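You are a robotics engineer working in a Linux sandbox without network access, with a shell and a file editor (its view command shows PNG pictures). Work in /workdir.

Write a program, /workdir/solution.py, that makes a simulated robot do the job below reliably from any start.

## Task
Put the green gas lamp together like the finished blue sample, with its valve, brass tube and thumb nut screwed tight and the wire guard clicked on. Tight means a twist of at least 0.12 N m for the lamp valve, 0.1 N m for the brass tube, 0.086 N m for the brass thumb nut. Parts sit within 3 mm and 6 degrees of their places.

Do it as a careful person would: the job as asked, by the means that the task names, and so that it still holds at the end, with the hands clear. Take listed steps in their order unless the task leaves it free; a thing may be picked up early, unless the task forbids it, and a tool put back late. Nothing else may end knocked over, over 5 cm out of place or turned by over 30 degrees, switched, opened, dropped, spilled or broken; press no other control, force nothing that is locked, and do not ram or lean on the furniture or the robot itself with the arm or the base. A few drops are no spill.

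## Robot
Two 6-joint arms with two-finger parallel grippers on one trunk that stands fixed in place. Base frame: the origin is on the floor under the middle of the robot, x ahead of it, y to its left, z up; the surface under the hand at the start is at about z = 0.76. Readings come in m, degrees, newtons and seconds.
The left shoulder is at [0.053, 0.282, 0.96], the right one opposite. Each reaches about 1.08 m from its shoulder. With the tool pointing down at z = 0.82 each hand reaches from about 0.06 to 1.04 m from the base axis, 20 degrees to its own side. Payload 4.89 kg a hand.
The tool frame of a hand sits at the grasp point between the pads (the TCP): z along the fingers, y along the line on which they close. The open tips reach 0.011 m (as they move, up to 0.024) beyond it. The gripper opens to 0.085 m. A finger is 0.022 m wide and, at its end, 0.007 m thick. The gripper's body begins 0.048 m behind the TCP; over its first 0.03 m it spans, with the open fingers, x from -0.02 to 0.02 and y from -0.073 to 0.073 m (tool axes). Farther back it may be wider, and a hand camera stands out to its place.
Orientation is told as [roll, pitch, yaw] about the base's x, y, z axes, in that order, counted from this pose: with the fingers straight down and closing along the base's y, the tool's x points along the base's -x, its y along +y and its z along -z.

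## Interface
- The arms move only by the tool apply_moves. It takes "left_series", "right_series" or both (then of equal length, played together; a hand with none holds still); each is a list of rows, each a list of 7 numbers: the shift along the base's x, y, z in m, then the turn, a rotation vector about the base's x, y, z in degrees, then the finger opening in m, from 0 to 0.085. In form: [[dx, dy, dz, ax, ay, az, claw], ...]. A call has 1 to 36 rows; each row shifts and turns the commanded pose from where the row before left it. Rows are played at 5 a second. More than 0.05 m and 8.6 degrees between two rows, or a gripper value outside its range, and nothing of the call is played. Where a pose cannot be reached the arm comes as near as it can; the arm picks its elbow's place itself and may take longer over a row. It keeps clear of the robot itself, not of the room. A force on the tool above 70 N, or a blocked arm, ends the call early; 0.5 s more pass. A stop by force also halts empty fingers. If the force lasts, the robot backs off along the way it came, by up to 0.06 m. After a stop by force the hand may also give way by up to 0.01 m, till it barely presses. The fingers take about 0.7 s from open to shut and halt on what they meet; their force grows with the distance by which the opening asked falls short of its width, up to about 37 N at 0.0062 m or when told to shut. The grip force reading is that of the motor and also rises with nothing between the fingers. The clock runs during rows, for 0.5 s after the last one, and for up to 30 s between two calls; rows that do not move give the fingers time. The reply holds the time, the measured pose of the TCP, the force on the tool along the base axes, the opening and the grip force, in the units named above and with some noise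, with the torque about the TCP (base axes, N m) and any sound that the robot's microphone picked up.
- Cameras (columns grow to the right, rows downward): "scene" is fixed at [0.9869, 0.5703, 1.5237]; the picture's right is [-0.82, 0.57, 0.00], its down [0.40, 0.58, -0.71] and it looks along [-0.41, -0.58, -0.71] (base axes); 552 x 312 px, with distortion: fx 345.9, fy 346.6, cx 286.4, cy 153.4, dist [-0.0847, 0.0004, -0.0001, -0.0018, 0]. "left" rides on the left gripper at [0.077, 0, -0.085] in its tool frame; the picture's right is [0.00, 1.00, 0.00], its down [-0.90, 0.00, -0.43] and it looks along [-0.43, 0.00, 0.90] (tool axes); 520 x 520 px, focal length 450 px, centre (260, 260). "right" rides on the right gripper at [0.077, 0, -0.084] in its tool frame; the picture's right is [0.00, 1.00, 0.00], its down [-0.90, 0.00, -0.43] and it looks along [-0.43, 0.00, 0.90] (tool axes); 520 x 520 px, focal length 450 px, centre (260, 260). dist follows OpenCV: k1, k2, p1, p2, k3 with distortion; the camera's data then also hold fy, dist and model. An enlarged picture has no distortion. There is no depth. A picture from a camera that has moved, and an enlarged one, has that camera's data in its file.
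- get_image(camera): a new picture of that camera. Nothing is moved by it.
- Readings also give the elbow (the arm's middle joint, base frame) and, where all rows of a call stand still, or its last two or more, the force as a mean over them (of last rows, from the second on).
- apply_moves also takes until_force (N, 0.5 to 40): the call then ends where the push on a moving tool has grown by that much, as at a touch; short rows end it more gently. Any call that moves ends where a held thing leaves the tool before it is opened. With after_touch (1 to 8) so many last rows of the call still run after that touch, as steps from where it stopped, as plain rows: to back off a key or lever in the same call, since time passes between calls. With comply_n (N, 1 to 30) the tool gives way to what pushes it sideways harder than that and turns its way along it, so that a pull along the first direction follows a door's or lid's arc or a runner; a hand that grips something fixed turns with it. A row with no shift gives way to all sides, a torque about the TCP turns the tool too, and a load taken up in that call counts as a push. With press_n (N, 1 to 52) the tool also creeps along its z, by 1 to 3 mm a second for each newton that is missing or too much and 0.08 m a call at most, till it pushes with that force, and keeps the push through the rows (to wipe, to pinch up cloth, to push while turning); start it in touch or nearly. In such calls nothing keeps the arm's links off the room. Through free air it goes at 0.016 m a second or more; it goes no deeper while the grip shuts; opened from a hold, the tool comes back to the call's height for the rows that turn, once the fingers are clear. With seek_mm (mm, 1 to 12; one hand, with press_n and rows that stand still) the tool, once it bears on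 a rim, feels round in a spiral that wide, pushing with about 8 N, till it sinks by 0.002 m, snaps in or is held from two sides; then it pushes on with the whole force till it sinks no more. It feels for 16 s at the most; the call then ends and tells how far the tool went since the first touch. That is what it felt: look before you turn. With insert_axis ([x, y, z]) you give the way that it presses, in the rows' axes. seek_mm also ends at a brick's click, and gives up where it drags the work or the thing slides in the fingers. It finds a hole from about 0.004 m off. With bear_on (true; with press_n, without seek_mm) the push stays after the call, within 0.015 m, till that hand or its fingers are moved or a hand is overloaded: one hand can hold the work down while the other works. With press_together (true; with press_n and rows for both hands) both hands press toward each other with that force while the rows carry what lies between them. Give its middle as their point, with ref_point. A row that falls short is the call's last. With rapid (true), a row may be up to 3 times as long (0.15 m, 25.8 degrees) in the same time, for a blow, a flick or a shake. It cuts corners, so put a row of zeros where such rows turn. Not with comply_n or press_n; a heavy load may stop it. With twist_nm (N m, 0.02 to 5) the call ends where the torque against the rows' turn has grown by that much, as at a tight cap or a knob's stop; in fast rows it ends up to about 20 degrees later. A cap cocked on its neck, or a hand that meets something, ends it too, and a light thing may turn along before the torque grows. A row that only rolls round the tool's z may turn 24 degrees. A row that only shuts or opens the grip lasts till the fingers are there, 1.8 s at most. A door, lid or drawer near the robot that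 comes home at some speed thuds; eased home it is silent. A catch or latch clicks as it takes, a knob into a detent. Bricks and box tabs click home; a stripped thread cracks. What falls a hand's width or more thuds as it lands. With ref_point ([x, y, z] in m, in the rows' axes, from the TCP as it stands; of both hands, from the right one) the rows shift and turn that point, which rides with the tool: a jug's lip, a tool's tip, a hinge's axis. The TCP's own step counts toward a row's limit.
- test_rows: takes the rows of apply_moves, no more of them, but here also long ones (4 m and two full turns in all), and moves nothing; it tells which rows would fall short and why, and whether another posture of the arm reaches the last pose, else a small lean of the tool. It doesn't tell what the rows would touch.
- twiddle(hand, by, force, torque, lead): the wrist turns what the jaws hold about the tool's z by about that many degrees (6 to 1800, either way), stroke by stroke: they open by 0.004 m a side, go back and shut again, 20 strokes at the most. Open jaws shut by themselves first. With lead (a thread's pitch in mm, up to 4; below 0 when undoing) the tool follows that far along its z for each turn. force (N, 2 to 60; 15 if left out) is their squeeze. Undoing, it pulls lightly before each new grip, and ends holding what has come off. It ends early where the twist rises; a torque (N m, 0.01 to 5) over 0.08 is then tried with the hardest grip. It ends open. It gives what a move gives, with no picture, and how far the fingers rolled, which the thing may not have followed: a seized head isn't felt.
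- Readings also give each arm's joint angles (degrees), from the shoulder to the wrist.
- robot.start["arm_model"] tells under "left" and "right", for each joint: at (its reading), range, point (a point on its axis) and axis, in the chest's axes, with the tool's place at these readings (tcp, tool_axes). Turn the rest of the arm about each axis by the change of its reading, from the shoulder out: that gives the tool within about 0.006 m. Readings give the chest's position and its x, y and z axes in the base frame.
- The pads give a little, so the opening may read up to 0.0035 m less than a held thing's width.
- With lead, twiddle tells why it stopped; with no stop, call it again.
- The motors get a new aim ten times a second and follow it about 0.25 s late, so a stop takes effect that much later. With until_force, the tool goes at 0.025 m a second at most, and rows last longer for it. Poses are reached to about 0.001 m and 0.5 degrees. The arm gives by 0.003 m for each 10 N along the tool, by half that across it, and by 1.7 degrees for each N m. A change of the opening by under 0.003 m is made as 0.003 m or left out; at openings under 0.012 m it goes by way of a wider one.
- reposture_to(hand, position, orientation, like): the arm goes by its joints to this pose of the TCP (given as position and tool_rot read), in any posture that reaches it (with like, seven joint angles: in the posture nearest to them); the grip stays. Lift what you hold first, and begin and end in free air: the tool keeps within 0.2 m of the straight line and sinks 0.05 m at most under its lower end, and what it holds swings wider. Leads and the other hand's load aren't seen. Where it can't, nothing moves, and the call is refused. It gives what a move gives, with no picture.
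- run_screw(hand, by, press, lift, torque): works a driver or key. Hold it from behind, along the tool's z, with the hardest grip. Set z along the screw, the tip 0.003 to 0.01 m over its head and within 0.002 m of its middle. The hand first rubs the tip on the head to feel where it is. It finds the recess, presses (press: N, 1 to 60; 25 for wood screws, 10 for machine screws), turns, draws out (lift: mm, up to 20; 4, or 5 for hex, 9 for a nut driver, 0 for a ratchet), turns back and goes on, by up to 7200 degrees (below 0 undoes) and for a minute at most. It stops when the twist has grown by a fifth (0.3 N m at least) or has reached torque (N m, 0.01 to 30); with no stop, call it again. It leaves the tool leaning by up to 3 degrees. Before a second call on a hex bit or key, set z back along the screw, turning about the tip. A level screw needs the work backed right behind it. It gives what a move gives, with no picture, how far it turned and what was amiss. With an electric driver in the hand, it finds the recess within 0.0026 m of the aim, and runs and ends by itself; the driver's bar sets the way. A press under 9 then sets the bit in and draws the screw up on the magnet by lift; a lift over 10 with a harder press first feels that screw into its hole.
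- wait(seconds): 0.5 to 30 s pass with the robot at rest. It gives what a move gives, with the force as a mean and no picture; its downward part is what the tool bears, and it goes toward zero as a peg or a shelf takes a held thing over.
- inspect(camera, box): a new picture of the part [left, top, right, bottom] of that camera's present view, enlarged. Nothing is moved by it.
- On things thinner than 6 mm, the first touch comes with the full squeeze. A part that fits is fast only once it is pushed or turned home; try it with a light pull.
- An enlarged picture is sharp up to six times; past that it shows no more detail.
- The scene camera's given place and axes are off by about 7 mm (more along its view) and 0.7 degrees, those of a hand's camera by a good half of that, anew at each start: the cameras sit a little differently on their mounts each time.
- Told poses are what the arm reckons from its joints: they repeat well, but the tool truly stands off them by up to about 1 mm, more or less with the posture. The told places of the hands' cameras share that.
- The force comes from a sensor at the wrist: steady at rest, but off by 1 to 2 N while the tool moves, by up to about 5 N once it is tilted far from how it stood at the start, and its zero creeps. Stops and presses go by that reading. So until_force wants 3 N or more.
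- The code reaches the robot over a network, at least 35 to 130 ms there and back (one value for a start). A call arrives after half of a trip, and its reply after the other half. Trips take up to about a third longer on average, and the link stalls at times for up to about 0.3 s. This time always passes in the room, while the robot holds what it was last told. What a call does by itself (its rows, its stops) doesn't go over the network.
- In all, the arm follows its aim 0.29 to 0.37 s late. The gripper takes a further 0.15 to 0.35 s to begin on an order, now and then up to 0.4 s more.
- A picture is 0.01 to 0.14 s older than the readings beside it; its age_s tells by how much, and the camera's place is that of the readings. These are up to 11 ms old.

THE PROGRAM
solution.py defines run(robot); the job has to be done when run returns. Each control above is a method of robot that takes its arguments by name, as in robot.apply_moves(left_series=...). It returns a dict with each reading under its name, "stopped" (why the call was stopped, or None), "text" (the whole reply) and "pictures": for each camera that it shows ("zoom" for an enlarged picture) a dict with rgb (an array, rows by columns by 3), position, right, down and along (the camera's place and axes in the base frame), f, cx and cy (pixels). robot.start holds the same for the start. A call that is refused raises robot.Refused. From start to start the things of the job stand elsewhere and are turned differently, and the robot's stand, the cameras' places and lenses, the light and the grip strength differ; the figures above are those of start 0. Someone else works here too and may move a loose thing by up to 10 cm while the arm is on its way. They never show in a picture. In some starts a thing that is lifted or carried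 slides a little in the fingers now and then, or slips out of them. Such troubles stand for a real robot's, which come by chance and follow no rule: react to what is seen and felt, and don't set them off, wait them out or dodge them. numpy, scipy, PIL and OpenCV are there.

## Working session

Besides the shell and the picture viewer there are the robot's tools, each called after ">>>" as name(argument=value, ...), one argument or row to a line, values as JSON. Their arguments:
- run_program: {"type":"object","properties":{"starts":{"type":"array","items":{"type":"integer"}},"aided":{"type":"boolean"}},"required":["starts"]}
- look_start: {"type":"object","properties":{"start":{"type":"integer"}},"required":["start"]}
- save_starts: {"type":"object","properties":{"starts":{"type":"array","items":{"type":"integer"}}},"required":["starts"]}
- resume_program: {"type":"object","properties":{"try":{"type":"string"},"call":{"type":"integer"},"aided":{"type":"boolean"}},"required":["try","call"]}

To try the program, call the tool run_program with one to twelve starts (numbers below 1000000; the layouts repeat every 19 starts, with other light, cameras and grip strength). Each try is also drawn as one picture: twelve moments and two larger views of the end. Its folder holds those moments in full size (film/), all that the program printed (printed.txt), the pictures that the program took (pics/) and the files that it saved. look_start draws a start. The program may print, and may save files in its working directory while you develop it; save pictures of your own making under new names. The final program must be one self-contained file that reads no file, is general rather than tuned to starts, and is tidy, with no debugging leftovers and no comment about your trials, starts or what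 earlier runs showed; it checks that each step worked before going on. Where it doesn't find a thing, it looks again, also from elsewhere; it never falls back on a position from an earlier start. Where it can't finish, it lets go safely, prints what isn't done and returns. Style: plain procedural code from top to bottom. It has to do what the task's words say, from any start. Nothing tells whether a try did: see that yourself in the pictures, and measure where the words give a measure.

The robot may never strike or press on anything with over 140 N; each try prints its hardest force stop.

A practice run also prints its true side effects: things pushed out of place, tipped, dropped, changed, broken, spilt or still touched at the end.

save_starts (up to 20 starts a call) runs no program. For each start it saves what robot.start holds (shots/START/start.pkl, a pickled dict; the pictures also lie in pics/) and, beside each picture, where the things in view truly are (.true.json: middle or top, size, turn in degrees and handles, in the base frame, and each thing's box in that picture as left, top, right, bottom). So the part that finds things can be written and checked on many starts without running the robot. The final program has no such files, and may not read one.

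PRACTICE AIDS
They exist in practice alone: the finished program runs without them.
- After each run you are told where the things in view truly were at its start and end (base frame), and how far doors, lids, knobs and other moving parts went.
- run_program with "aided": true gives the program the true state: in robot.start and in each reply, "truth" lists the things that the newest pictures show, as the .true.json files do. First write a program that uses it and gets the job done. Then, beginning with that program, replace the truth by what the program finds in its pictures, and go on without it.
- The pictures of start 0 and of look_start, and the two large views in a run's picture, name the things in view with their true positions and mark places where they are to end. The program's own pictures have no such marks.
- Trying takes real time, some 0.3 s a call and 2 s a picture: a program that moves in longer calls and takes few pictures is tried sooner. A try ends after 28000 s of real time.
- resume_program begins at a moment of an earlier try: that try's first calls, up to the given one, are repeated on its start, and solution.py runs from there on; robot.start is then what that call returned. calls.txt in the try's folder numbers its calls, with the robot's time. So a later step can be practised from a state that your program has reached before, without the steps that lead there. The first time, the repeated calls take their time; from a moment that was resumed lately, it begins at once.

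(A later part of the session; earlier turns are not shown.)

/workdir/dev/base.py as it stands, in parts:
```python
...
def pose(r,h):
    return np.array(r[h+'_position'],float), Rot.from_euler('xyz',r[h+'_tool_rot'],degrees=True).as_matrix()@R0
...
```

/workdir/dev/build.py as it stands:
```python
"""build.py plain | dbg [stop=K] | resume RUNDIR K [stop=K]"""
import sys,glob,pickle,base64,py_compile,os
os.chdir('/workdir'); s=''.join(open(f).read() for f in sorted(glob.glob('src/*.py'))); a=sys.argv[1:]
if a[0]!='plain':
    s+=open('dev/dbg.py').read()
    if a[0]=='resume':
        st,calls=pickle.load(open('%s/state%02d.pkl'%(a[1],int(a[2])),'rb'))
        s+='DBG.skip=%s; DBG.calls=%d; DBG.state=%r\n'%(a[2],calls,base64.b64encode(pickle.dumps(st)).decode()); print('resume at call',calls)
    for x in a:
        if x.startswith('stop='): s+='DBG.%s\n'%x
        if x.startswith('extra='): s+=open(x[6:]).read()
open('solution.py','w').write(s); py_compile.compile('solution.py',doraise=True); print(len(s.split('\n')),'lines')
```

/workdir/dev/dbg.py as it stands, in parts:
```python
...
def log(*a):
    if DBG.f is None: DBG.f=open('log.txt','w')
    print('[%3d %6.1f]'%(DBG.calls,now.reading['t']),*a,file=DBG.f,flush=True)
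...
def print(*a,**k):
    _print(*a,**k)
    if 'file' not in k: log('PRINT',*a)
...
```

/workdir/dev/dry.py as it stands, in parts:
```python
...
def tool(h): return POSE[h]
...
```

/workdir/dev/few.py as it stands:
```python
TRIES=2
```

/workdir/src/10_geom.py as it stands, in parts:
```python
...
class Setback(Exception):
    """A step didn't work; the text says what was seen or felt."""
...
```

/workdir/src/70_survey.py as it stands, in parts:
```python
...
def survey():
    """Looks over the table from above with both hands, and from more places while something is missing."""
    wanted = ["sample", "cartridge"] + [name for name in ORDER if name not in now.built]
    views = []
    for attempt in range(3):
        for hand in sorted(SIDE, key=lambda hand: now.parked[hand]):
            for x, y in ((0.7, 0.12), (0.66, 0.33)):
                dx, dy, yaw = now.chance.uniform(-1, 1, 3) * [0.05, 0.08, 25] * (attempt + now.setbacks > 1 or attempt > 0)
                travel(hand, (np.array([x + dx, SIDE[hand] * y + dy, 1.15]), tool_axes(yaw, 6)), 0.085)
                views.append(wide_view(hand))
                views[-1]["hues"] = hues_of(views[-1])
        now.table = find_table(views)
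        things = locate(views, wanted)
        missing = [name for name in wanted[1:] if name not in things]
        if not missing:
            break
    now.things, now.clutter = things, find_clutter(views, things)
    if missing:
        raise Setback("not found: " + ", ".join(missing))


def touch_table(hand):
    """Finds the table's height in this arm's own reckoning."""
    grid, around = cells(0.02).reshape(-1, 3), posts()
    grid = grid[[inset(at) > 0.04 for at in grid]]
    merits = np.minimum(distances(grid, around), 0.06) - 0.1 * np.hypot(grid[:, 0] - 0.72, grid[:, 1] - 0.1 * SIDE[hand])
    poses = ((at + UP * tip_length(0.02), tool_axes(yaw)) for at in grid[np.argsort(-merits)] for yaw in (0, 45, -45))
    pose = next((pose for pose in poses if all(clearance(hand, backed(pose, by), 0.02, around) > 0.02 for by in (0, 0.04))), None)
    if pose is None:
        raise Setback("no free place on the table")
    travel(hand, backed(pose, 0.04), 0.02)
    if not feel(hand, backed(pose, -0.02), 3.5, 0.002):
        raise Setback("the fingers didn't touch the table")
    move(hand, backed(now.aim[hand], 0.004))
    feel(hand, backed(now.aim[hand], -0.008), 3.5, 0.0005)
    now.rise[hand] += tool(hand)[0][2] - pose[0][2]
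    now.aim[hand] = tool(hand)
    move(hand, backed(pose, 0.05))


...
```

View /workdir/pics/m.png

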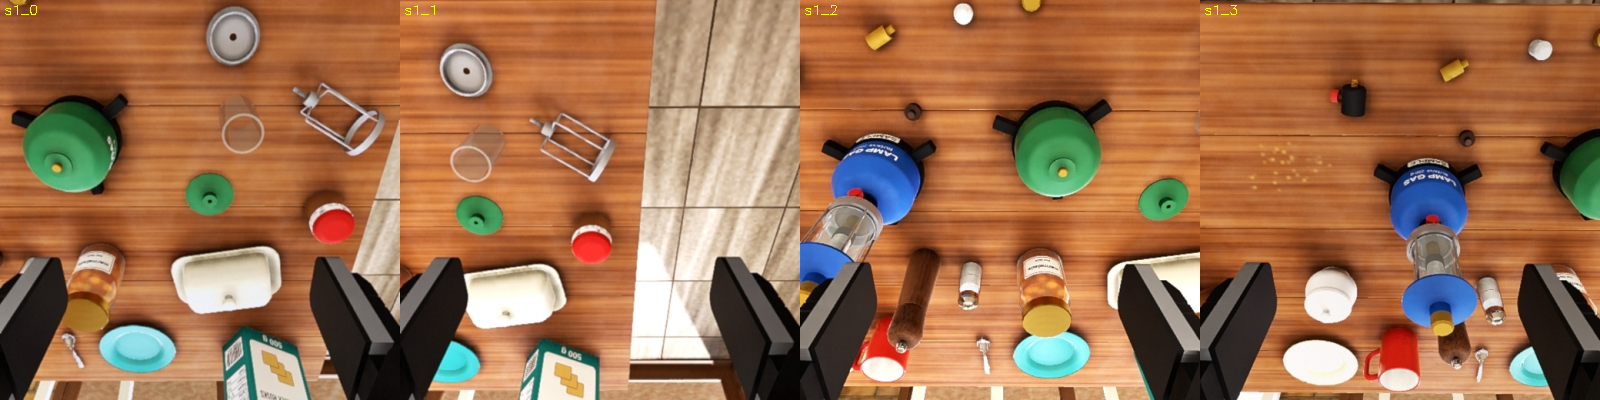

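```bash
cd /workdir; python3 - <<'E'
p='src/70_survey.py'; s=open(p).read()
s=s.replace("((0.7, 0.12), (0.66, 0.33))","((0.66, 0.11), (0.66, 0.33))")
s=s.replace('''        raise Setback("the fingers didn't touch the table")
''','''        raise Setback("the fingers didn't touch the table")
    if tool(hand)[0][2] - pose[0][2] > 0.008:
        raise Setback("the fingers met something on their way to the table")
''')
open(p,'w').write(s)
E
echo "TRIES=3" > dev/few.py; python3 dev/build.py dbg extra=dev/few.py
```

```text
1645 lines
```

>>> run_program(
  starts=[21,22,23,24],
  aided=true,
)

```text
start 21: the program ran to its end; ended at 1206 s after 419 calls; force stops 0; side effects: none; picture: runs/025_start21/film.png
truly, at the start (base frame, m): green gas cartridge middle [0.87, -0.021, 0.811], turned -98.0 degrees; glass holder middle [0.708, 0.082, 0.767], turned 38.0 degrees; clay burner middle [0.773, -0.367, 0.77], turned -55.0 degrees; gas mantle middle [0.944, -0.142, 0.776], turned 34.0 degrees; lamp glass middle [0.688, 0.224, 0.799], turned 80.0 degrees; green lamp hood middle [0.867, 0.151, 0.771], turned -69.0 degrees; lamp valve middle [0.739, -0.07, 0.774], turned -27.0 degrees; brass tube middle [0.73, -0.296, 0.768], turned -161.0 degrees; wire guard middle [0.848, 0.302, 0.786], turned 63.0 degrees; brass thumb nut middle [0.675, -0.108, 0.766], turned 170.0 degrees
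truly, at the end (base frame, m): green gas cartridge middle [0.766, -0.004, 0.811], turned -101.0 degrees; glass holder middle [0.751, -0.001, 0.898], turned 98.0 degrees; clay burner middle [0.751, -0.001, 0.93], turned -85.0 degrees; gas mantle middle [0.751, -0.001, 0.946], turned -21.0 degrees; lamp glass middle [0.751, -0.001, 0.932], turned 139.0 degrees; green lamp hood middle [0.867, 0.151, 0.771], turned -69.0 degrees; lamp valve middle [0.756, 0.002, 0.878], turned 122.0 degrees; brass tube middle [0.751, -0.001, 0.911], turned -27.0 degrees; wire guard middle [0.751, -0.001, 0.95], turned -120.0 degrees; brass thumb nut middle [0.675, -0.108, 0.766], turned 170.0 degrees
truly, parts that move: dial turns from 0 (shut) to 355 (open) degrees: 0 at the start, 0 to 0 on the way, 0 at the end
Setback: the right hand was stopped: stopped in row 13 (right hand): the held thing left the tool; the commanded pose is now the measured one.
Setback: the valve has left the fingers.
Setback: the glass didn't go into its place; it came to +2.5 mm.
Setback: the glass has shifted in the fingers.
Setback: the left hand fell 13 mm short.
Setback: the right hand fell 13 mm short.
Setback: the left hand fell 14 mm short.
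Giving up: too many setbacks.
Not done: guard, hood, nut.

start 22: the program ran to its end; ended at 1056 s after 378 calls; force stops 0; side effects: none; picture: runs/025_start22/film.png
truly, at the start (base frame, m): green gas cartridge middle [0.792, -0.06, 0.811], turned 159.0 degrees; glass holder middle [0.67, 0.163, 0.767], turned -29.0 degrees; clay burner middle [0.755, -0.237, 0.77], turned 39.0 degrees; gas mantle middle [0.637, -0.162, 0.776], turned 150.0 degrees; lamp glass middle [0.765, 0.173, 0.799], turned 0.0 degrees; green lamp hood middle [0.895, 0.137, 0.771], turned -110.0 degrees; lamp valve middle [0.694, -0.397, 0.774], turned -97.0 degrees; brass tube middle [0.661, -0.262, 0.768], turned 119.0 degrees; wire guard middle [0.755, 0.291, 0.786], turned -119.0 degrees; brass thumb nut middle [0.624, -0.084, 0.766], turned 154.0 degrees; finished blue gas lamp middle [0.86, -0.29, 0.887], turned -90.0 degrees
truly, at the end (base frame, m): green gas cartridge middle [0.744, -0.035, 0.811], turned 158.0 degrees; glass holder middle [0.75, -0.022, 0.898], turned 5.0 degrees; gas mantle middle [0.75, -0.021, 0.946], turned 155.0 degrees; lamp glass middle [0.75, -0.021, 0.932], turned 75.0 degrees; green lamp hood middle [0.895, 0.137, 0.771], turned -110.0 degrees; lamp valve middle [0.747, -0.027, 0.878], turned -27.0 degrees; wire guard middle [0.749, 0.294, 0.817], turned -90.0 degrees; brass thumb nut middle [0.624, -0.084, 0.766], turned 154.0 degrees
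truly, parts that move: dial turns from 0 (shut) to 355 (open) degrees: 0 at the start, 0 to 0 on the way, 0 at the end
Setback: the fingers shut to 0 mm on the tube.
Setback: the holder doesn't show where it was.
Setback: the holder doesn't show where it was.
Setback: the holder doesn't show where it was.
Giving up: too many setbacks.
Not done: guard, hood, nut.

start 23: the program ran to its end; ended at 1213 s after 413 calls; force stops 0; side effects: none; picture: runs/025_start23/film.png
truly, at the start (base frame, m): green gas cartridge middle [0.848, -0.075, 0.811], turned 101.0 degrees; glass holder middle [0.659, 0.084, 0.767], turned 94.0 degrees; clay burner middle [0.693, -0.16, 0.77], turned 87.0 degrees; gas mantle middle [0.74, -0.314, 0.776], turned -141.0 degrees; lamp glass middle [0.702, 0.268, 0.799], turned 66.0 degrees; green lamp hood middle [0.814, 0.12, 0.771], turned -19.0 degrees; lamp valve middle [0.691, -0.248, 0.774], turned 45.0 degrees; brass tube middle [0.679, -0.332, 0.768], turned -101.0 degrees; wire guard middle [0.816, 0.257, 0.786], turned -38.0 degrees; brass thumb nut middle [0.676, -0.408, 0.766], turned -43.0 degrees; finished blue gas lamp middle [0.86, -0.29, 0.887], turned -90.0 degrees
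truly, at the end (base frame, m): green gas cartridge middle [0.735, -0.023, 0.811], turned 98.0 degrees; glass holder middle [0.749, -0.021, 0.898], turned 135.0 degrees; clay burner middle [0.749, -0.021, 0.93], turned 99.0 degrees; gas mantle middle [0.749, -0.021, 0.946], turned -114.0 degrees; lamp glass middle [0.75, -0.022, 0.932], turned 134.0 degrees; green lamp hood middle [0.749, -0.021, 0.991], turned -91.0 degrees; lamp valve middle [0.752, -0.015, 0.878], turned 160.0 degrees; brass tube middle [0.749, -0.021, 0.911], turned -145.0 degrees; wire guard middle [0.749, -0.021, 0.95], turned -92.0 degrees; brass thumb nut middle [0.749, -0.021, 1.008], turned -54.0 degrees
truly, parts that move: dial turns from 0 (shut) to 355 (open) degrees: 0 at the start, 0 to 0 on the way, 0 at the end
Setback: no clear way for the left hand.
Setback: the hood didn't go into its place; it came to -0.2 mm.
The lamp is put together.

start 24: the program ran to its end; ended at 1059 s after 383 calls; force stops 0; side effects: none; picture: runs/025_start24/film.png
truly, at the start (base frame, m): green gas cartridge middle [0.755, -0.02, 0.811], turned -90.0 degrees; glass holder middle [0.647, 0.115, 0.767], turned -92.0 degrees; clay burner middle [0.628, -0.325, 0.77], turned 167.0 degrees; gas mantle middle [0.627, -0.092, 0.776], turned 33.0 degrees; lamp glass middle [0.719, 0.254, 0.799], turned 81.0 degrees; green lamp hood middle [0.75, 0.149, 0.771], turned 1.0 degrees; lamp valve middle [0.631, 0.023, 0.774], turned 64.0 degrees; brass tube middle [0.757, -0.164, 0.768], turned 51.0 degrees; wire guard middle [0.873, 0.192, 0.786], turned 67.0 degrees; brass thumb nut middle [0.718, -0.24, 0.766], turned -71.0 degrees; finished blue gas lamp middle [0.86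, -0.29, 0.887], turned -90.0 degrees
truly, at the end (base frame, m): green gas cartridge middle [0.755, -0.022, 0.811], turned -97.0 degrees; glass holder middle [0.741, -0.021, 0.898], turned -16.0 degrees; clay burner middle [0.741, -0.021, 0.93], turned -174.0 degrees; gas mantle middle [0.74, -0.02, 0.946], turned 39.0 degrees; lamp glass middle [0.741, -0.021, 0.932], turned 69.0 degrees; green lamp hood middle [0.75, 0.149, 0.771], turned 1.0 degrees; wire guard middle [0.741, -0.021, 0.95], turned 164.0 degrees; brass thumb nut middle [0.718, -0.24, 0.766], turned -71.0 degrees
truly, parts that move: dial turns from 0 (shut) to 355 (open) degrees: 0 at the start, 0 to 0 on the way, 0 at the end
Setback: the holder has shifted in the fingers.
Setback: the glass has shifted in the fingers.
Setback: the left hand was stopped: stopped in row 4 (left hand): the held thing left the tool; the commanded pose is now the measured one.
Setback: the left hand fell 9 mm short.
Setback: the right hand fell 13 mm short.
Giving up: too many setbacks.
Not done: guard, hood, nut.
```

```bash
cd /workdir; tail -1 runs/025_start2*/log.txt; sed -n '/STEP 15/,$p' runs/025_start23/log.txt | cut -c1-230 | sed 's/the commanded pose.*//' | head -150
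```

```text
[ 81  239.7] STEP 15 mount ('valve',) real 290
[ 81  239.7]   put_on valve
[ 81  239.7]   pick right valve [ 0.672 -0.238  0.776] tilt 90 head -44 lean 20
[ 83  245.2]    o023 fit valve [ 0.6711 -0.2379  0.7759] d [-0.03  0.14 -0.07] [-3.  3. -1.] m 0.86 true [0.691, -0.248, 0.774] tilt 90
[ 83  245.2]    o024 fit valve [ 0.6954 -0.2617  0.7758] d [ 0.29 -0.21 -0.16] [ 1.1 -1.1  0.1] m 0.48 true [0.691, -0.248, 0.774] tilt 90
[ 85  250.2]     feel False left [-0.39 -0.56  0.54]
[ 87  254.5]   pick -> w 45.1
[ 87  254.5]   set_down [ 0.645 -0.23   0.76 ] tilt 0 head 60
[ 89  259.5]    o025 fit valve HELD [ 0.6445 -0.2306  0.7906] d [0.47 0.02 0.38] [-0.3  0.1  0.6] m 0.74 true [0.648, -0.225, 0.812] tilt 0
[ 89  259.5]   check_hold -> slid 0.60 tipped 0.3 off-axis [15.08 -6.72 18.79]
[ 91  261.4]      apply_moves r {'until_force': 4} [0.637, -0.2183, 0.7809] yaw -24.5 F [0.0, -0.6, 1.9] T [0.17, 0.15, 0.05] w 0.0451 stopped in row 14 (right hand): TOUCH; 
[ 91  264.9]     feel True left [ 0.74  0.52 10.3 ]
[ 94  268.4]    o026 fit valve [ 0.647  -0.2299  0.7606] d [ 1.65 -0.81  0.59] [-0.  -0.  -0.7] m 0.76 true [0.649, -0.224, 0.781] tilt 0
[ 94  268.4]   pick right valve [ 0.647 -0.23   0.76 ] tilt 0 head 59 lean 0
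[ 96  273.9]    o027 fit valve [ 0.6458 -0.2294  0.7602] d [-0.01 -0.14  0.23] [ 0.  -0.  -0.7] m 0.70 true [0.649, -0.224, 0.781] tilt 0
[ 98  279.0]     feel False left [-0.01 -0.14 -0.7 ]
[100  282.9]   pick -> w 31.6
[102  288.6]    o028 fit nipple [ 0.75   -0.0203  0.7602] d [-0.03  0.03  0.15] [-0.  0.  0.] m 0.89 
[103  288.6]    o029 fit valve HELD [0.7848 0.0212 0.8785] d [-0.12 -0.19  0.3 ] [ 0.2 -0.1 -0. ] m 0.62 true [0.787, 0.027, 0.899] tilt 1
[103  288.6]   check_hold -> slid 0.38 tipped 0.2 off-axis [ 0.23 -0.02 32.5 ]
[106  292.2]      apply_moves r {'until_force': 4} [0.7492, -0.0202, 0.8927] yaw 50.2 F [-1.2, -0.4, 0.8] T [0.0, -0.05, 0.0] w 0.0316 stopped in row 7 (right hand): TOUCH; 
[106  294.2]     feel True left [-0.89 -0.06  2.7 ]
[107  294.2]      apply_moves r {'press_n': 5} [0.7492, -0.0203, 0.8924] yaw -40.1 F [-0.5, -0.1, 3.2] T [0.02, -0.01, 0.01] w 0.0316 
[111  302.4]    o030 fit neck [ 0.7491 -0.02    0.8604] d [-0.86  0.33  0.47] [-0. -0.  0.] m 0.81 
[111  302.4]   tighten valve
[113  306.7]    o031 fit neck [ 0.7494 -0.0205  0.86  ] d [-0.07  0.    0.11] [ 0. -0.  0.] m 0.72 
[115  312.1]     feel False left [-0.46  0.51  0.8 ]
[117  313.4]      twiddle r {'by': 1500, 'force': 15, 'torque': 0.14, 'lead': 1.35} [0.7491, -0.0209, 0.9092] yaw -2.7 F [-0.3, 0.2, 0.4] T [-0.01, -0.03, -0.03] w 0.0476 fingers rolled: 970.0 / strokes: 8 / stopped: the twist at 
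[117  313.4] ['stopped', 'text', 't', 'chest position', 'chest axes', 'fingers rolled', 'strokes', 'truth', 'pictures']
[118  389.1]   twist_of -> -0.03
[120  391.0]      apply_moves r {'press_n': 6} [0.7491, -0.0209, 0.9092] yaw -4.9 F [-1.6, -0.6, 8.0] T [-0.09, 0.03, 0.14] w 0.0316 
[121  393.5]   twist_of -> 0.14
[125  398.4]    o032 fit neck [ 0.7492 -0.0207  0.8571] d [-0.21 -0.26  1.1 ] [ 0. -0. -0.] m 0.82 
[125  398.4] STEP 16 mount ('holder',) real 439
[125  398.4]   put_on holder
[125  398.4]   pick left holder [0.659 0.084 0.76 ] tilt 0 head 0 lean 0
[128  408.6]    o033 fit holder [0.6585 0.0843 0.7603] d [-0.07  0.24  0.24] [0. 0. 0.] m 0.88 true [0.659, 0.084, 0.767] tilt 0
[130  413.8]     feel False left [ 0.21 -0.24 -0.06]
[132  418.3]   pick -> w 56.0
[134  422.9]    o034 fit neck [ 0.7485 -0.0202  0.8563] d [-0.11 -0.11  0.26] [-0. -0. -0.] m 0.74 
[135  422.9]    o035 fit holder HELD [0.7969 0.0074 0.914 ] d [0.09 0.27 0.14] [-0.1  0.  -0. ] m 0.90 true [0.797, 0.007, 0.922] tilt 0
[135  422.9]   check_hold -> slid 0.32 tipped 0.1 off-axis [ 0.1   0.18 24.63]
[138  426.6]      apply_moves l {'until_force': 4} [0.7487, -0.0205, 0.9145] yaw 30.1 F [0.1, 0.7, 1.0] T [-0.13, 0.02, 0.01] w 0.056 stopped in row 11 (left hand): TOUCH; 
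[138  429.6]     feel True left [ 0.   -0.14  3.67]
[141  433.1]    o036 fit holder [ 0.7488 -0.0204  0.8903] d [ 0.25 -0.16 -0.35] [ 0.3 -0.  -0. ] m 0.90 true [0.749, -0.021, 0.898] tilt 0
[141  433.1] STEP 17 mount ('tube',) real 467
[141  433.1]   put_on tube
[141  433.1]   pick right tube [ 0.683 -0.315  0.768] tilt 90 head -101 lean 40
[144  445.7]    o037 fit tube [ 0.6832 -0.3149  0.7688] d [ 0.18 -0.31  0.24] [ 0.3 -0.1 -0.4] m 0.97 true [0.679, -0.332, 0.768] tilt 90
[144  445.7]    o038 fit tube [ 0.6782 -0.3395  0.7687] d [0.08 0.07 0.32] [ 0.1 -0.  -0.1] m 0.53 true [0.679, -0.332, 0.768] tilt 90
[146  450.7]     feel False left [-0.41 -0.39  0.04]
[148  454.6]   pick -> w 16.8
[148  454.6]   set_down [ 0.66 -0.32  0.76] tilt 0 head 0
[150  460.1]    o039 fit tube HELD [ 0.6595 -0.32    0.7904] d [-0.12 -0.04 -0.18] [-0.2  0.8 -0. ] m 0.94 true [0.66, -0.32, 0.808] tilt 0
[150  460.1]   check_hold -> slid 0.22 tipped 0.8 off-axis [ 8.81 -0.1  32.83]
[152  462.1]      apply_moves r {'until_force': 4} [0.6405, -0.3201, 0.7878] yaw -0.3 F [-0.4, -1.0, 3.6] T [0.15, 0.24, 0.14] w 0.0168 stopped in row 15 (right hand): TOUCH; 
[152  465.6]     feel True left [ 0.41 -0.1  10.26]
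[155  469.1]    o040 fit tube [ 0.6618 -0.3199  0.7602] d [-0.28  0.14  0.18] [-0. -0. -0.] m 0.91 true [0.661, -0.32, 0.777] tilt 0
[155  469.1]   pick right tube [ 0.662 -0.32   0.76 ] tilt 0 head -0 lean 0
[157  472.9]    o041 fit tube [ 0.6612 -0.3199  0.7601] d [ 0.15 -0.03  0.09] [-0. -0.  0.] m 0.78 true [0.661, -0.32, 0.777] tilt 0
[159  478.2]     feel False left [ 0.04  0.01 -0.65]
[161  481.9]   pick -> w 16.8
[163  488.6]    o042 fit neck [ 0.7496 -0.0206  0.8562] d [ 0.01 -0.1   0.25] [-0.  0.  0.] m 0.85 
[164  488.6]    o043 fit tube HELD [0.7905 0.0147 0.9147] d [-0.1  -0.02  0.1 ] [0.  0.2 0. ] m 0.83 true [0.79, 0.015, 0.932] tilt 0
[164  488.6]   check_hold -> slid 0.14 tipped 0.2 off-axis [ 0.04  0.09 36.1 ]
[167  492.2]      apply_moves r {'until_force': 4} [0.7494, -0.0202, 0.933] yaw 40.3 F [-1.1, -0.2, 0.8] T [0.02, -0.13, -0.02] w 0.0168 stopped in row 7 (right hand): TOUCH; 
[167  494.4]     feel True left [-0.32  0.48  2.9 ]
[168  494.4]      apply_moves r {'press_n': 5} [0.7494, -0.0204, 0.9327] yaw -49.8 F [-0.9, -0.5, 4.1] T [0.0, 0.01, 0.0] w 0.0168 
[172  502.4]    o044 fit tube [ 0.7495 -0.02    0.8971] d [-0.07  0.68  0.51] [-0.1  0.3 -0. ] m 0.89 true [0.749, -0.02, 0.914] tilt 0
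[172  502.4]   tighten tube
[174  506.9]    o045 fit tube [ 0.7495 -0.0204  0.8968] d [ 0.03 -0.14  0.24] [-0.  0. -0.] m 0.83 true [0.749, -0.02, 0.914] tilt 0
[176  512.3]     feel False left [0.28 0.37 0.15]
[178  513.7]      twiddle r {'by': 1500, 'force': 15, 'torque': 0.13, 'lead': 1.3} [0.7492, -0.0211, 0.9312] yaw -28.8 F [-0.2, 0.8, 0.0] T [-0.11, -0.02, -0.02] w 0.0255 fingers rolled: 982.0 / strokes: 8 / stopped: the twist at 
[179  587.2]   twist_of -> -0.02
[181  588.7]      apply_moves r {'press_n': 6} [0.7492, -0.0211, 0.9312] yaw -31.0 F [-1.3, -0.3, 5.3] T [-0.06, -0.03, 0.1] w 0.0168 
[182  591.2]   twist_of -> 0.06
[183  591.2]      apply_moves r {'press_n': 6} [0.7493, -0.0211, 0.9312] yaw -33.3 F [-1.0, -0.3, 5.8] T [-0.05, 0.02, 0.14] w 0.0168 
[184  593.7]   twist_of -> 0.1
[185  593.7]      apply_moves r {'press_n': 6} [0.7493, -0.0211, 0.9311] yaw -35.9 F [-1.7, -0.1, 5.8] T [-0.11, -0.09, 0.11] w 0.0168 
[186  596.2]   twist_of -> 0.07
[187  596.2]      apply_moves r {'press_n': 6} [0.7494, -0.0212, 0.9311] yaw -38.6 F [-1.8, -0.2, 5.6] T [-0.09, -0.09, 0.1] w 0.0168 
[188  598.6]   twist_of -> 0.06
[189  598.6]      apply_moves r {'press_n': 6} [0.7493, -0.0212, 0.931] yaw -41.0 F [-0.8, -2.5, 5.5] T [-0.07, -0.05, 0.11] w 0.0168 
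[190  601.1]   twist_of -> 0.08
[191  601.1]      apply_moves r {'press_n': 6} [0.7494, -0.0212, 0.9309] yaw -43.6 F [-1.5, -0.5, 5.4] T [-0.05, -0.07, 0.09] w 0.0168 
[192  603.6]   twist_of -> 0.06
[193  603.6]      apply_moves r {'press_n': 6} [0.7494, -0.0213, 0.9308] yaw -45.9 F [-1.4, -0.5, 5.6] T [-0.1, -0.04, 0.19] w 0.0168 
[194  606.1]   twist_of -> 0.13
[195  606.1]      apply_moves r {'press_n': 6} [0.7494, -0.0213, 0.9308] yaw -48.3 F [-1.4, 0.2, 5.9] T [-0.15, -0.02, 0.17] w 0.0168 
[196  608.5]   twist_of -> 0.11
[197  608.5]      apply_moves r {'press_n': 6} [0.7494, -0.0213, 0.9308] yaw -50.7 F [-1.3, -0.4, 5.5] T [-0.11, -0.02, 0.19] w 0.0168 
[198  611.0]   twist_of -> 0.13
[199  611.0]      apply_moves r {'press_n': 6} [0.7494, -0.0213, 0.9307] yaw -53.7 F [-1.1, -0.5, 6.2] T [-0.05, 0.02, 0.18] w 0.0168 
[200  613.5]   twist_of -> 0.12
[201  613.5]      apply_moves r {'press_n': 6} [0.7494, -0.0212, 0.9307] yaw -55.9 F [-1.0, -0.3, 5.9] T [-0.07, -0.02, 0.17] w 0.0168 
[202  616.0]   twist_of -> 0.1
[203  616.0]      apply_moves r {'press_n': 6} [0.7497, -0.0211, 0.9306] yaw -58.2 F [-1.3, 0.0, 5.3] T [-0.13, -0.04, 0.16] w 0.0168 
[204  618.5]   twist_of -> 0.1
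[205  618.5]      apply_moves r {'press_n': 6} [0.7497, -0.0211, 0.9305] yaw -61.1 F [-1.4, -0.1, 5.5] T [-0.1, 0.01, 0.15] w 0.0168 
[206  621.0]   twist_of -> 0.11
[207  621.0]      apply_moves r {'press_n': 6} [0.7497, -0.0211, 0.9304] yaw -63.6 F [-1.4, 0.2, 5.5] T [-0.16, -0.02, 0.16] w 0.0168 
[208  623.4]   twist_of -> 0.12
[209  623.4]      apply_moves r {'press_n': 6} [0.7495, -0.0209, 0.9304] yaw -66.0 F [-1.1, -1.8, 5.4] T [-0.08, -0.05, 0.1] w 0.0168 
[210  625.9]   twist_of -> 0.08
[211  625.9]      apply_moves r {'press_n': 6} [0.7497, -0.021, 0.9303] yaw -68.6 F [-1.8, -0.3, 5.7] T [-0.05, -0.11, 0.09] w 0.0168 
[212  628.4]   twist_of -> 0.06
[213  628.4]      apply_moves r {'press_n': 6} [0.7496, -0.0209, 0.9302] yaw -70.9 F [-1.5, -0.3, 5.3] T [-0.08, -0.06, 0.13] w 0.0168 
[214  630.9]   twist_of -> 0.09
[215  630.9]      apply_moves r {'press_n': 6} [0.7496, -0.0209, 0.9302] yaw -73.3 F [-1.3, -0.3, 5.7] T [-0.08, -0.03, 0.17] w 0.0168 
[216  633.5]   twist_of -> 0.11
[217  633.5]      apply_moves r {'press_n': 6} [0.7496, -0.0209, 0.9301] yaw -75.9 F [-1.0, 0.0, 5.5] T [-0.13, 0.07, 0.2] w 0.0168 
[218  635.9]   twist_of -> 0.13
[219  635.9]      apply_moves r {'press_n': 6} [0.7496, -0.021, 0.9302] yaw -78.5 F [-1.1, 0.0, 4.8] T [-0.06, -0.07, 0.2] w 0.0168 
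[220  638.4]   twist_of -> 0.14
[224  643.6]    o046 fit tube [ 0.7495 -0.021   0.894 ] d [ 0.07 -0.57  1.01] [-0.2  0.2 -0. ] m 0.86 true [0.749, -0.021, 0.911] tilt 0
[224  643.6] STEP 18 mount ('burner',) real 697
[224  643.6]   put_on burner
[224  643.6]   pick right burner [ 0.694 -0.16   0.76 ] tilt 0 head -0 lean 0
[226  649.7]    o047 fit burner [ 0.693  -0.16    0.7601] d [ 0.22 -0.18  0.15] [-0.  0. -0.] m 0.92 true [0.693, -0.16, 0.77] tilt 0
[228  655.0]     feel False left [-0.1   0.67 -0.05]
[230  658.8]   pick -> w 20.7
[232  663.9]    o048 fit tube [ 0.7494 -0.0209  0.8933] d [-0.1  0.   0.3] [0. 0. 0.] m 0.80 true [0.749, -0.021, 0.911] tilt 0
[233  663.9]    o049 fit burner HELD [ 0.8015 -0.0011  0.9437] d [ 0.19  0.09 -0.1 ] [-0.  0.  0.] m 0.94 true [0.801, -0.001, 0.954] tilt 0
[233  663.9]   check_hold -> slid 0.23 tipped 0.0 off-axis [-0.13  0.01 26.72]
[236  667.4]      apply_moves r {'until_force': 4} [0.7495, -0.0211, 0.9461] yaw 20.3 F [-0.7, 0.1, 0.8] T [-0.02, -0.06, -0.01] w 0.0207 stopped in row 11 (right hand): TOUCH; 
[236  670.6]     feel True left [ 0.26 -0.11  3.38]
[239  674.1]    o050 fit burner [ 0.7493 -0.0208  0.9191] d [-0.05  0.15 -0.29] [-0.2 -0.2  0. ] m 0.91 true [0.749, -0.021, 0.93] tilt 0
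[239  674.1] STEP 19 mount ('mantle',) real 732
[239  674.1]   put_on mantle
[239  674.1]   pick right mantle [ 0.74  -0.314  0.76 ] tilt 0 head -0 lean 0
[241  678.8]    o051 fit mantle [ 0.7404 -0.3143  0.7606] d [-0.48 -0.15  0.54] [ 0.  0. -0.] m 0.69 true [0.74, -0.314, 0.776] tilt 0
[243  683.6]     feel False left [ 0.4  -0.19 -1.  ]
[245  687.3]   pick -> w 20.4
[247  693.4]    o052 fit burner [ 0.7493 -0.0211  0.9189] d [-0.14  0.05 -0.12] [-0. -0. -0.] m 0.94 true [0.749, -0.021, 0.93] tilt 0
[248  693.4]    o053 fit mantle HELD [ 0.8013 -0.0022  0.9547] d [ 0.05 -0.03 -0.19] [ 0.1 -0.7  0. ] m 0.64 true [0.801, -0.002, 0.971] tilt 1
[248  693.4]   check_hold -> slid 0.20 tipped 0.7 off-axis [ 0.13 -0.08 28.45]
[251  696.9]      apply_moves r {'until_force': 4} [0.75, -0.0214, 0.9578] yaw 20.1 F [0.1, 0.4, 0.5] T [-0.07, -0.01, -0.01] w 0.0204 stopped in row 12 (right hand): TOUCH; 
[251  700.3]     feel True left [ 0.6  -0.39  2.85]
[254  704.0]    o054 fit mantle [ 0.7494 -0.0218  0.9309] d [ 0.1  -0.66  1.56] [ 0.1  0.2 -0. ] m 0.60 true [0.749, -0.021, 0.946] tilt 0
[254  704.0] STEP 20 mount ('glass',) real 771
[254  704.0]   put_on glass
[254  704.0]   pick left glass [0.702 0.268 0.76 ] tilt 0 head -0 lean 0
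[257  713.2]    o055 fit glass [0.7019 0.2679 0.7602] d [-0.04  0.11  0.1 ] [-0. -0. -0.] m 0.77 true [0.702, 0.268, 0.799] tilt 0
[259  718.6]     feel False left [-0.26  0.07  0.15]
[261  722.9]   pick -> w 50.1
[263  728.8]    o056 fit holder [ 0.7493 -0.0207  0.8899] d [-0.07 -0.12 -0.07] [-0. -0. -0.] m 0.81 true [0.749, -0.021, 0.898] tilt 0
[264  728.8]    o057 fit glass HELD [0.7761 0.0268 0.9778] d [-0.41 -0.03  0.06] [-0.1 -0.   0. ] m 0.89 true [0.776, 0.026, 1.017] tilt 0
[264  728.8]   check_hold -> slid 0.42 tipped 0.1 off-axis [-0.34  0.31 68.99]
[268  740.4]      apply_moves l {'until_force': 4} [0.7495, -0.0216, 0.9618] yaw 60.2 F [0.4, 0.4, 1.4] T [-0.06, 0.05, -0.01] w 0.0501 stopped in row 16 (left hand): TOUCH; 
[268  744.4]     feel True left [ 0.14 -0.49  3.61]tail: option used in invalid context -- 1
```

View /workdir/runs/025_start23/film.png

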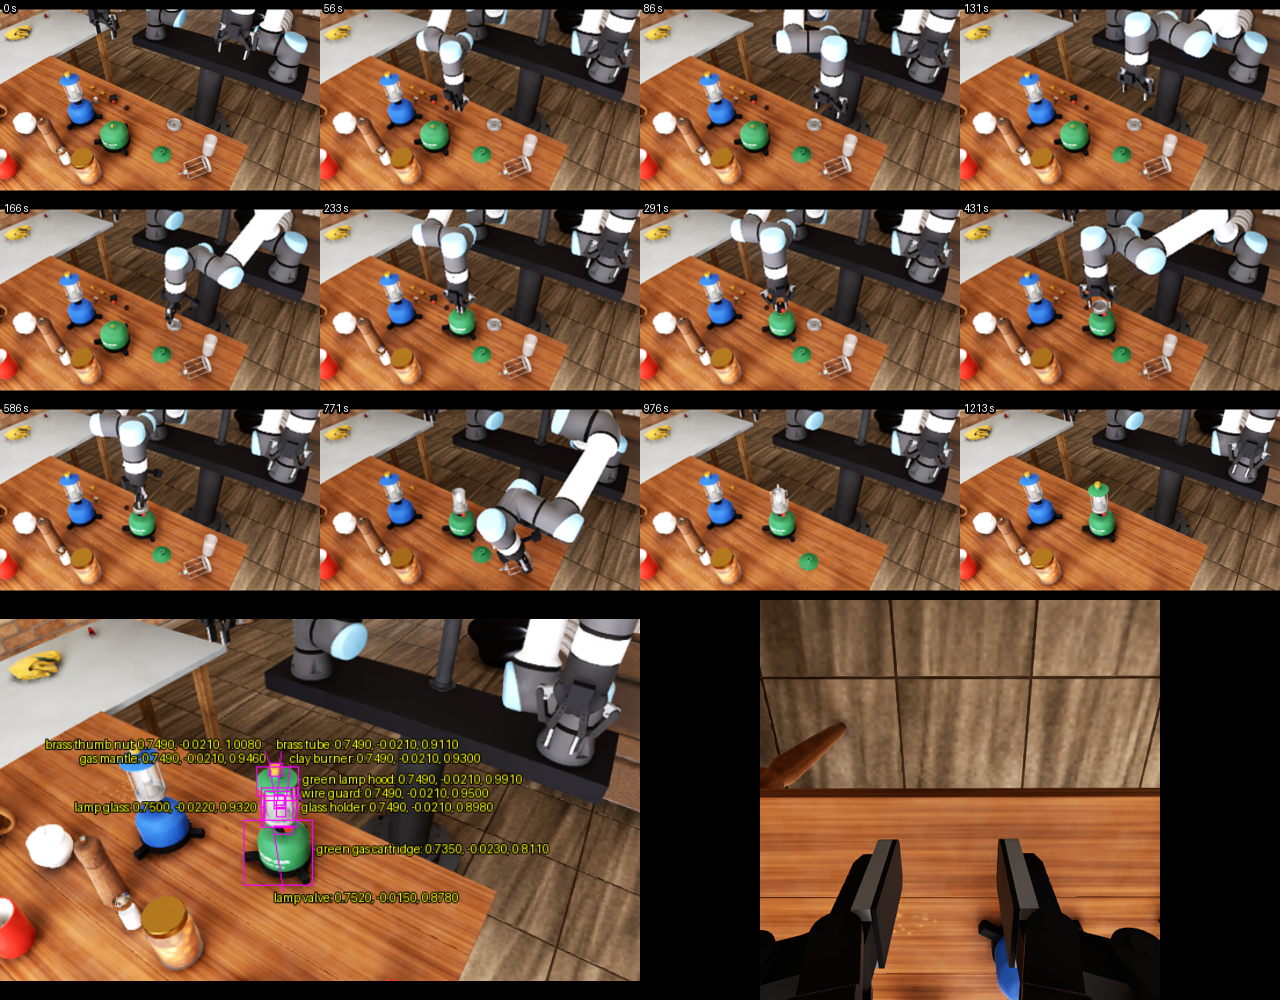

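```bash
cd /workdir; cat > dev/lg.py <<'E'
"""lg.py RUNDIR [from-call [to-call]] : compact log"""
import sys,re
d=sys.argv[1]; a=int(sys.argv[2]) if len(sys.argv)>2 else 0; b=int(sys.argv[3]) if len(sys.argv)>3 else 1e9
tw=[]
for l in open(d+'/log.txt'):
    m=re.match(r'\[ *(\d+) +([\d.]+)\] +(.*)',l.rstrip())
    if not m or not a<=int(m[1])<=b: continue
    t=re.sub(r'; the commanded.*','',m[3]); t=re.sub(r'\s+',' ',t).replace('[ ','[').replace(' ]',']').replace('apply_moves','mv').replace("'",'')
    if t.startswith('twist_of'): tw.append(t.split()[-1]); continue
    if tw and 'press_n: 6' in t: continue
    if tw: print('      twists',' '.join(tw)); tw=[]
    if 'TOUCH' in t: t=re.sub(r' T \[.*?\]| stopped in.*','',t)
    print(m[1],t[:330 if 'twiddle' in t else 200])
E
python3 dev/lg.py runs/025_start23 270; grep -h twiddle runs/025_start2*/log.txt | sed 's/.*w 0.0/w /' | cut -c1-300
```

```text
271 o058 fit glass [0.7498 -0.0214 0.8933] d [0.3 -0.63 -0.32] [-0.1 -0.2 0.] m 0.77 true [0.75, -0.022, 0.932] tilt 0
271 STEP 21 mount (guard,) real 825
271 put_on guard
271 pick left guard [0.772 0.293 0.793] tilt 97 head -38 lean 27
273 o059 fit guard [0.7711 0.2925 0.7939] d [-0.13 -0.33 0.46] [0.1 0.2 0.2] m 0.86 true [0.816, 0.257, 0.786] tilt 97
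275 feel False left [0.95 0.55 -0.85]
277 pick -> w 64.1
277 set_down [0.675 0.16 0.76] tilt 0 head 0
277 PRINT Setback: no clear way for the left hand.
277 empty_hands
278 set_down [0.645 0.205 0.76] tilt 0 head 0
280 o060 fit guard HELD [0.6444 0.2051 0.7893] d [-0.13 -0.21 -0.71] [0.5 0.2 0.1] m 0.70 true [0.645, 0.204, 0.847] tilt 1
280 check_hold -> slid 0.75 tipped 0.6 off-axis [16.66 0.3 10.05]
282 mv l {until_force: 4} [0.6413, 0.2042, 0.7782] yaw 1.2 F [-2.5, 4.1, 4.5] w 0.0641
282 feel True left [0.03 -0.68 9.9]
285 o061 fit guard [0.6448 0.2045 0.76] d [1.33 0. -0.03] [-0. -0. 0.2] m 0.71 true [0.646, 0.204, 0.817] tilt 0
294 table [0.59 1.155 -0.64 0.395] sample [845 -290] | cartridge [750 -20] | valve [750 -20] err 6 | holder [750 -20] err 1 | tube [750 -20] err 1 | burner [750 -20] err 1 | mantle [750 -20] err 1 | glass
294 put_on guard
294 pick left guard [0.646 0.205 0.76] tilt 0 head 1 lean 0
297 o062 fit guard [0.645 0.2044 0.7609] d [-0.21 0.11 0.81] [-0. -0. -0.5] m 0.79 true [0.646, 0.204, 0.817] tilt 0
299 feel False left [-0.19 -0.32 0.38]
301 pick -> w 17.9
303 o063 fit holder [0.7491 -0.0209 0.8901] d [0.11 0.01 0.08] [-0. 0. 0.] m 0.39 true [0.749, -0.021, 0.898] tilt 0
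304 o064 fit guard HELD [0.7591 0.0335 0.9874] d [-0.34 -0.32 0.7] [0.1 0.2 0.1] m 0.78 true [0.76, 0.033, 1.044] tilt 0
304 check_hold -> slid 0.84 tipped 0.3 off-axis [-0.29 0.52 110.11]
308 mv l {until_force: 4} [0.7501, -0.0218, 1.0046] yaw 80.0 F [0.1, 1.0, 1.5] w 0.0179
308 feel True left [0.58 -0.54 3.69]
311 o065 fit boss [0.7486 -0.0211 0.8955] d [-0.56 0.23 0.19] [-0.2 -0. -0.] m 0.78
313 o066 fit boss [0.7486 -0.0203 0.8954] d [0.04 -0.01 0.11] [-0. -0. -0.] m 0.73
315 feel False left [0.19 0.3 -0.03]
317 mv l {press_n: 12} [0.7488, -0.0202, 1.0046] yaw 60.0 F [0.2, 0.7, 11.6] T [-0.06, 0.12, -0.01] w 0.0179
318 mv l {press_n: 22} [0.7495, -0.0207, 1.0045] yaw 60.0 F [-0.6, 1.6, 22.5] T [-0.12, 0.14, -0.02] w 0.0179
319 mv l {press_n: 32} [0.7489, -0.0204, 1.0014] yaw 60.0 F [-0.8, 0.9, 31.2] T [-0.11, 0.16, -0.01] w 0.0179 heard: snap
323 o067 fit boss [0.7487 -0.0211 0.8939] d [-0.27 -0.44 0.86] [-0.2 -0.2 -0.] m 0.76
323 STEP 22 mount (hood,) real 985
323 put_on hood
323 pick left hood [0.814 0.12 0.76] tilt 0 head 0 lean 0
325 o068 fit hood [0.8133 0.1203 0.7603] d [0.04 -0.16 0.47] [-0. -0. 0.] m 0.87 true [0.814, 0.12, 0.771] tilt 0
327 feel False left [0.45 0.18 0.17]
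329 pick -> w 22.1
331 o069 fit boss [0.749 -0.0212 0.8934] d [-0.11 -0.02 0.35] [0. 0. 0.] m 0.73
332 o070 fit hood HELD [0.7769 0.0275 1.0225] d [-0.18 0.14 0.22] [0. -0.3 0.] m 0.92 true [0.777, 0.027, 1.033] tilt 0
332 check_hold -> slid 0.32 tipped 0.3 off-axis [0.4 0.19 35.61]
335 feel False left [0.24 0.53 2.79]
335 PRINT Setback: the hood didnt go into its place; it came to -0.2 mm.
335 empty_hands
336 set_down [0.825 0.16 0.76] tilt 0 head 30
338 o071 fit hood HELD [0.8252 0.1602 0.7898] d [0.02 0.04 -0.08] [0.1 -0.1 0.] m 0.92 true [0.826, 0.16, 0.8] tilt 0
338 check_hold -> slid 0.09 tipped 0.1 off-axis [0.36 0.23 35.69]
340 mv l {until_force: 4} [0.826, 0.1599, 0.795] yaw 15.2 F [-0.6, 0.3, 1.5] w 0.0221
340 feel True left [0.53 -0.09 10.11]
343 o072 fit hood [0.8256 0.1599 0.76] d [-0.05 0.24 0.02] [-0. -0. 0.] m 0.88 true [0.826, 0.159, 0.771] tilt 0
352 table [0.59 1.155 -0.645 0.395] sample [846 -290] | cartridge [750 -21] | valve [750 -21] err 6 | holder [750 -21] err 1 | tube [750 -21] err 1 | burner [750 -21] err 1 | mantle [750 -21] err 1 | glas
352 put_on hood
352 pick left hood [0.826 0.16 0.76] tilt 0 head 0 lean 0
355 o073 fit hood [0.8253 0.1598 0.7604] d [-0.21 0.11 0.54] [-0. -0. 0.] m 0.90 true [0.826, 0.159, 0.771] tilt 0
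357 feel False left [-0.14 0.16 0.28]
359 pick -> w 20.4
361 o074 fit boss [0.7493 -0.0206 0.8933] d [-0.03 0.02 0.32] [0. 0. 0.] m 0.68
362 o075 fit hood HELD [0.7212 -0.0687 1.0224] d [0.07 -0.2 0.48] [0. -0. -0.] m 0.95 true [0.721, -0.069, 1.033] tilt 0
362 check_hold -> slid 0.52 tipped 0.0 off-axis [-0.35 0.17 35.47]
365 mv l {until_force: 4} [0.7492, -0.0202, 1.0153] yaw -120.1 F [0.0, 1.0, 1.0] w 0.0204
365 feel True left [-0.09 0.05 2.93]
368 o076 fit hood [0.7491 -0.0203 0.9807] d [-0.17 0.34 0.06] [0. -0. -0.] m 0.90 true [0.749, -0.021, 0.991] tilt 0
368 STEP 23 mount (nut,) real 1100
368 put_on nut
368 pick right nut [0.676 -0.408 0.76] tilt 0 head 0 lean 0
371 o077 fit nut [0.6763 -0.408 0.7603] d [0.17 0.1 0.25] [0. 0. 0.] m 0.85 true [0.676, -0.408, 0.766] tilt 0
373 feel False left [-0.07 -0.24 0.6]
375 pick -> w 21.6
377 o078 fit stud [0.7495 -0.0215 1.0022] d [-0.1 0.15 0.16] [-0. 0. 0.] m 0.78
378 o079 fit nut HELD [0.7298 0.0306 1.0237] d [0.02 -0.16 0.14] [-0.4 -0.3 0.] m 0.81 true [0.73, 0.031, 1.03] tilt 0
378 check_hold -> slid 0.21 tipped 0.5 off-axis [0.3 0.01 27.14]
381 mv r {until_force: 4} [0.7494, -0.0214, 1.0341] yaw 109.8 F [0.4, -0.8, 0.4] w 0.0216
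381 feel True left [-0. -0.16 3.46]
382 mv r {press_n: 5} [0.7497, -0.0214, 1.0338] yaw 19.9 F [-0.7, -0.3, 3.4] T [-0.01, -0.03, 0.01] w 0.0216
386 o080 fit nut [0.7494 -0.0217 1.0074] d [-0.15 -0.23 0.75] [0.2 -0.1 -0.] m 0.94 true [0.749, -0.021, 1.013] tilt 0
386 tighten nut
388 o081 fit nut [0.7497 -0.0217 1.0068] d [-0.11 -0.06 0.18] [-0. 0. 0.] m 0.86 true [0.749, -0.021, 1.013] tilt 0
390 feel False left [-0.69 0.46 0.26]
392 twiddle r {by: 1800, force: 15, torque: 0.11, lead: 1.0} [0.7503, -0.0216, 1.0309] yaw -130.4 F [-0.4, 0.0, -0.2] T [0.0, -0.05, 0.02] w 0.0328 fingers rolled: 1150.0 / strokes: 7
393 twiddle r {by: 1250.0, force: 15, torque: 0.11, lead: 1.0} [0.7499, -0.0214, 1.0299] yaw -52.7 F [0.1, 0.3, 0.2] T [-0.04, 0.0, 0.0] w 0.0328 fingers rolled: 666.0 / strokes: 6 / stopped: the twist at the wrist rose to the torque asked for
      twists 0.0 0.09 0.09 0.1 0.11 0.11 0.12
411 o082 fit nut [0.7494 -0.0211 1.0019] d [-0.31 0.43 0.24] [1. -0.4 -0.] m 0.94 true [0.749, -0.021, 1.008] tilt 0
411 empty_hands
413 PRINT The lamp is put together.
413 END real 1481
w 477 fingers rolled: 970.0 / strokes: 8 / stopped: the twist at the wrist rose to the torque asked for
w 253 fingers rolled: 975.0 / strokes: 8 / stopped: the twist at the wrist rose to the torque asked for
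w 477 fingers rolled: 970.0 / strokes: 8 / stopped: the twist at the wrist rose to the torque asked for
w 255 fingers rolled: 983.0 / strokes: 8 / stopped: the twist at the wrist rose to the torque asked for
w 476 fingers rolled: 970.0 / strokes: 8 / stopped: the twist at the wrist rose to the torque asked for
w 255 fingers rolled: 982.0 / strokes: 8 / stopped: the twist at the wrist rose to the torque asked for
w 328 fingers rolled: 1150.0 / strokes: 7
w 328 fingers rolled: 666.0 / strokes: 6 / stopped: the twist at the wrist rose to the torque asked for
w 476 fingers rolled: 955.0 / strokes: 8 / stopped: the twist at the wrist rose to the torque asked for
w 257 fingers rolled: 971.0 / strokes: 8 / stopped: the twist at the wrist rose to the torque asked for
```

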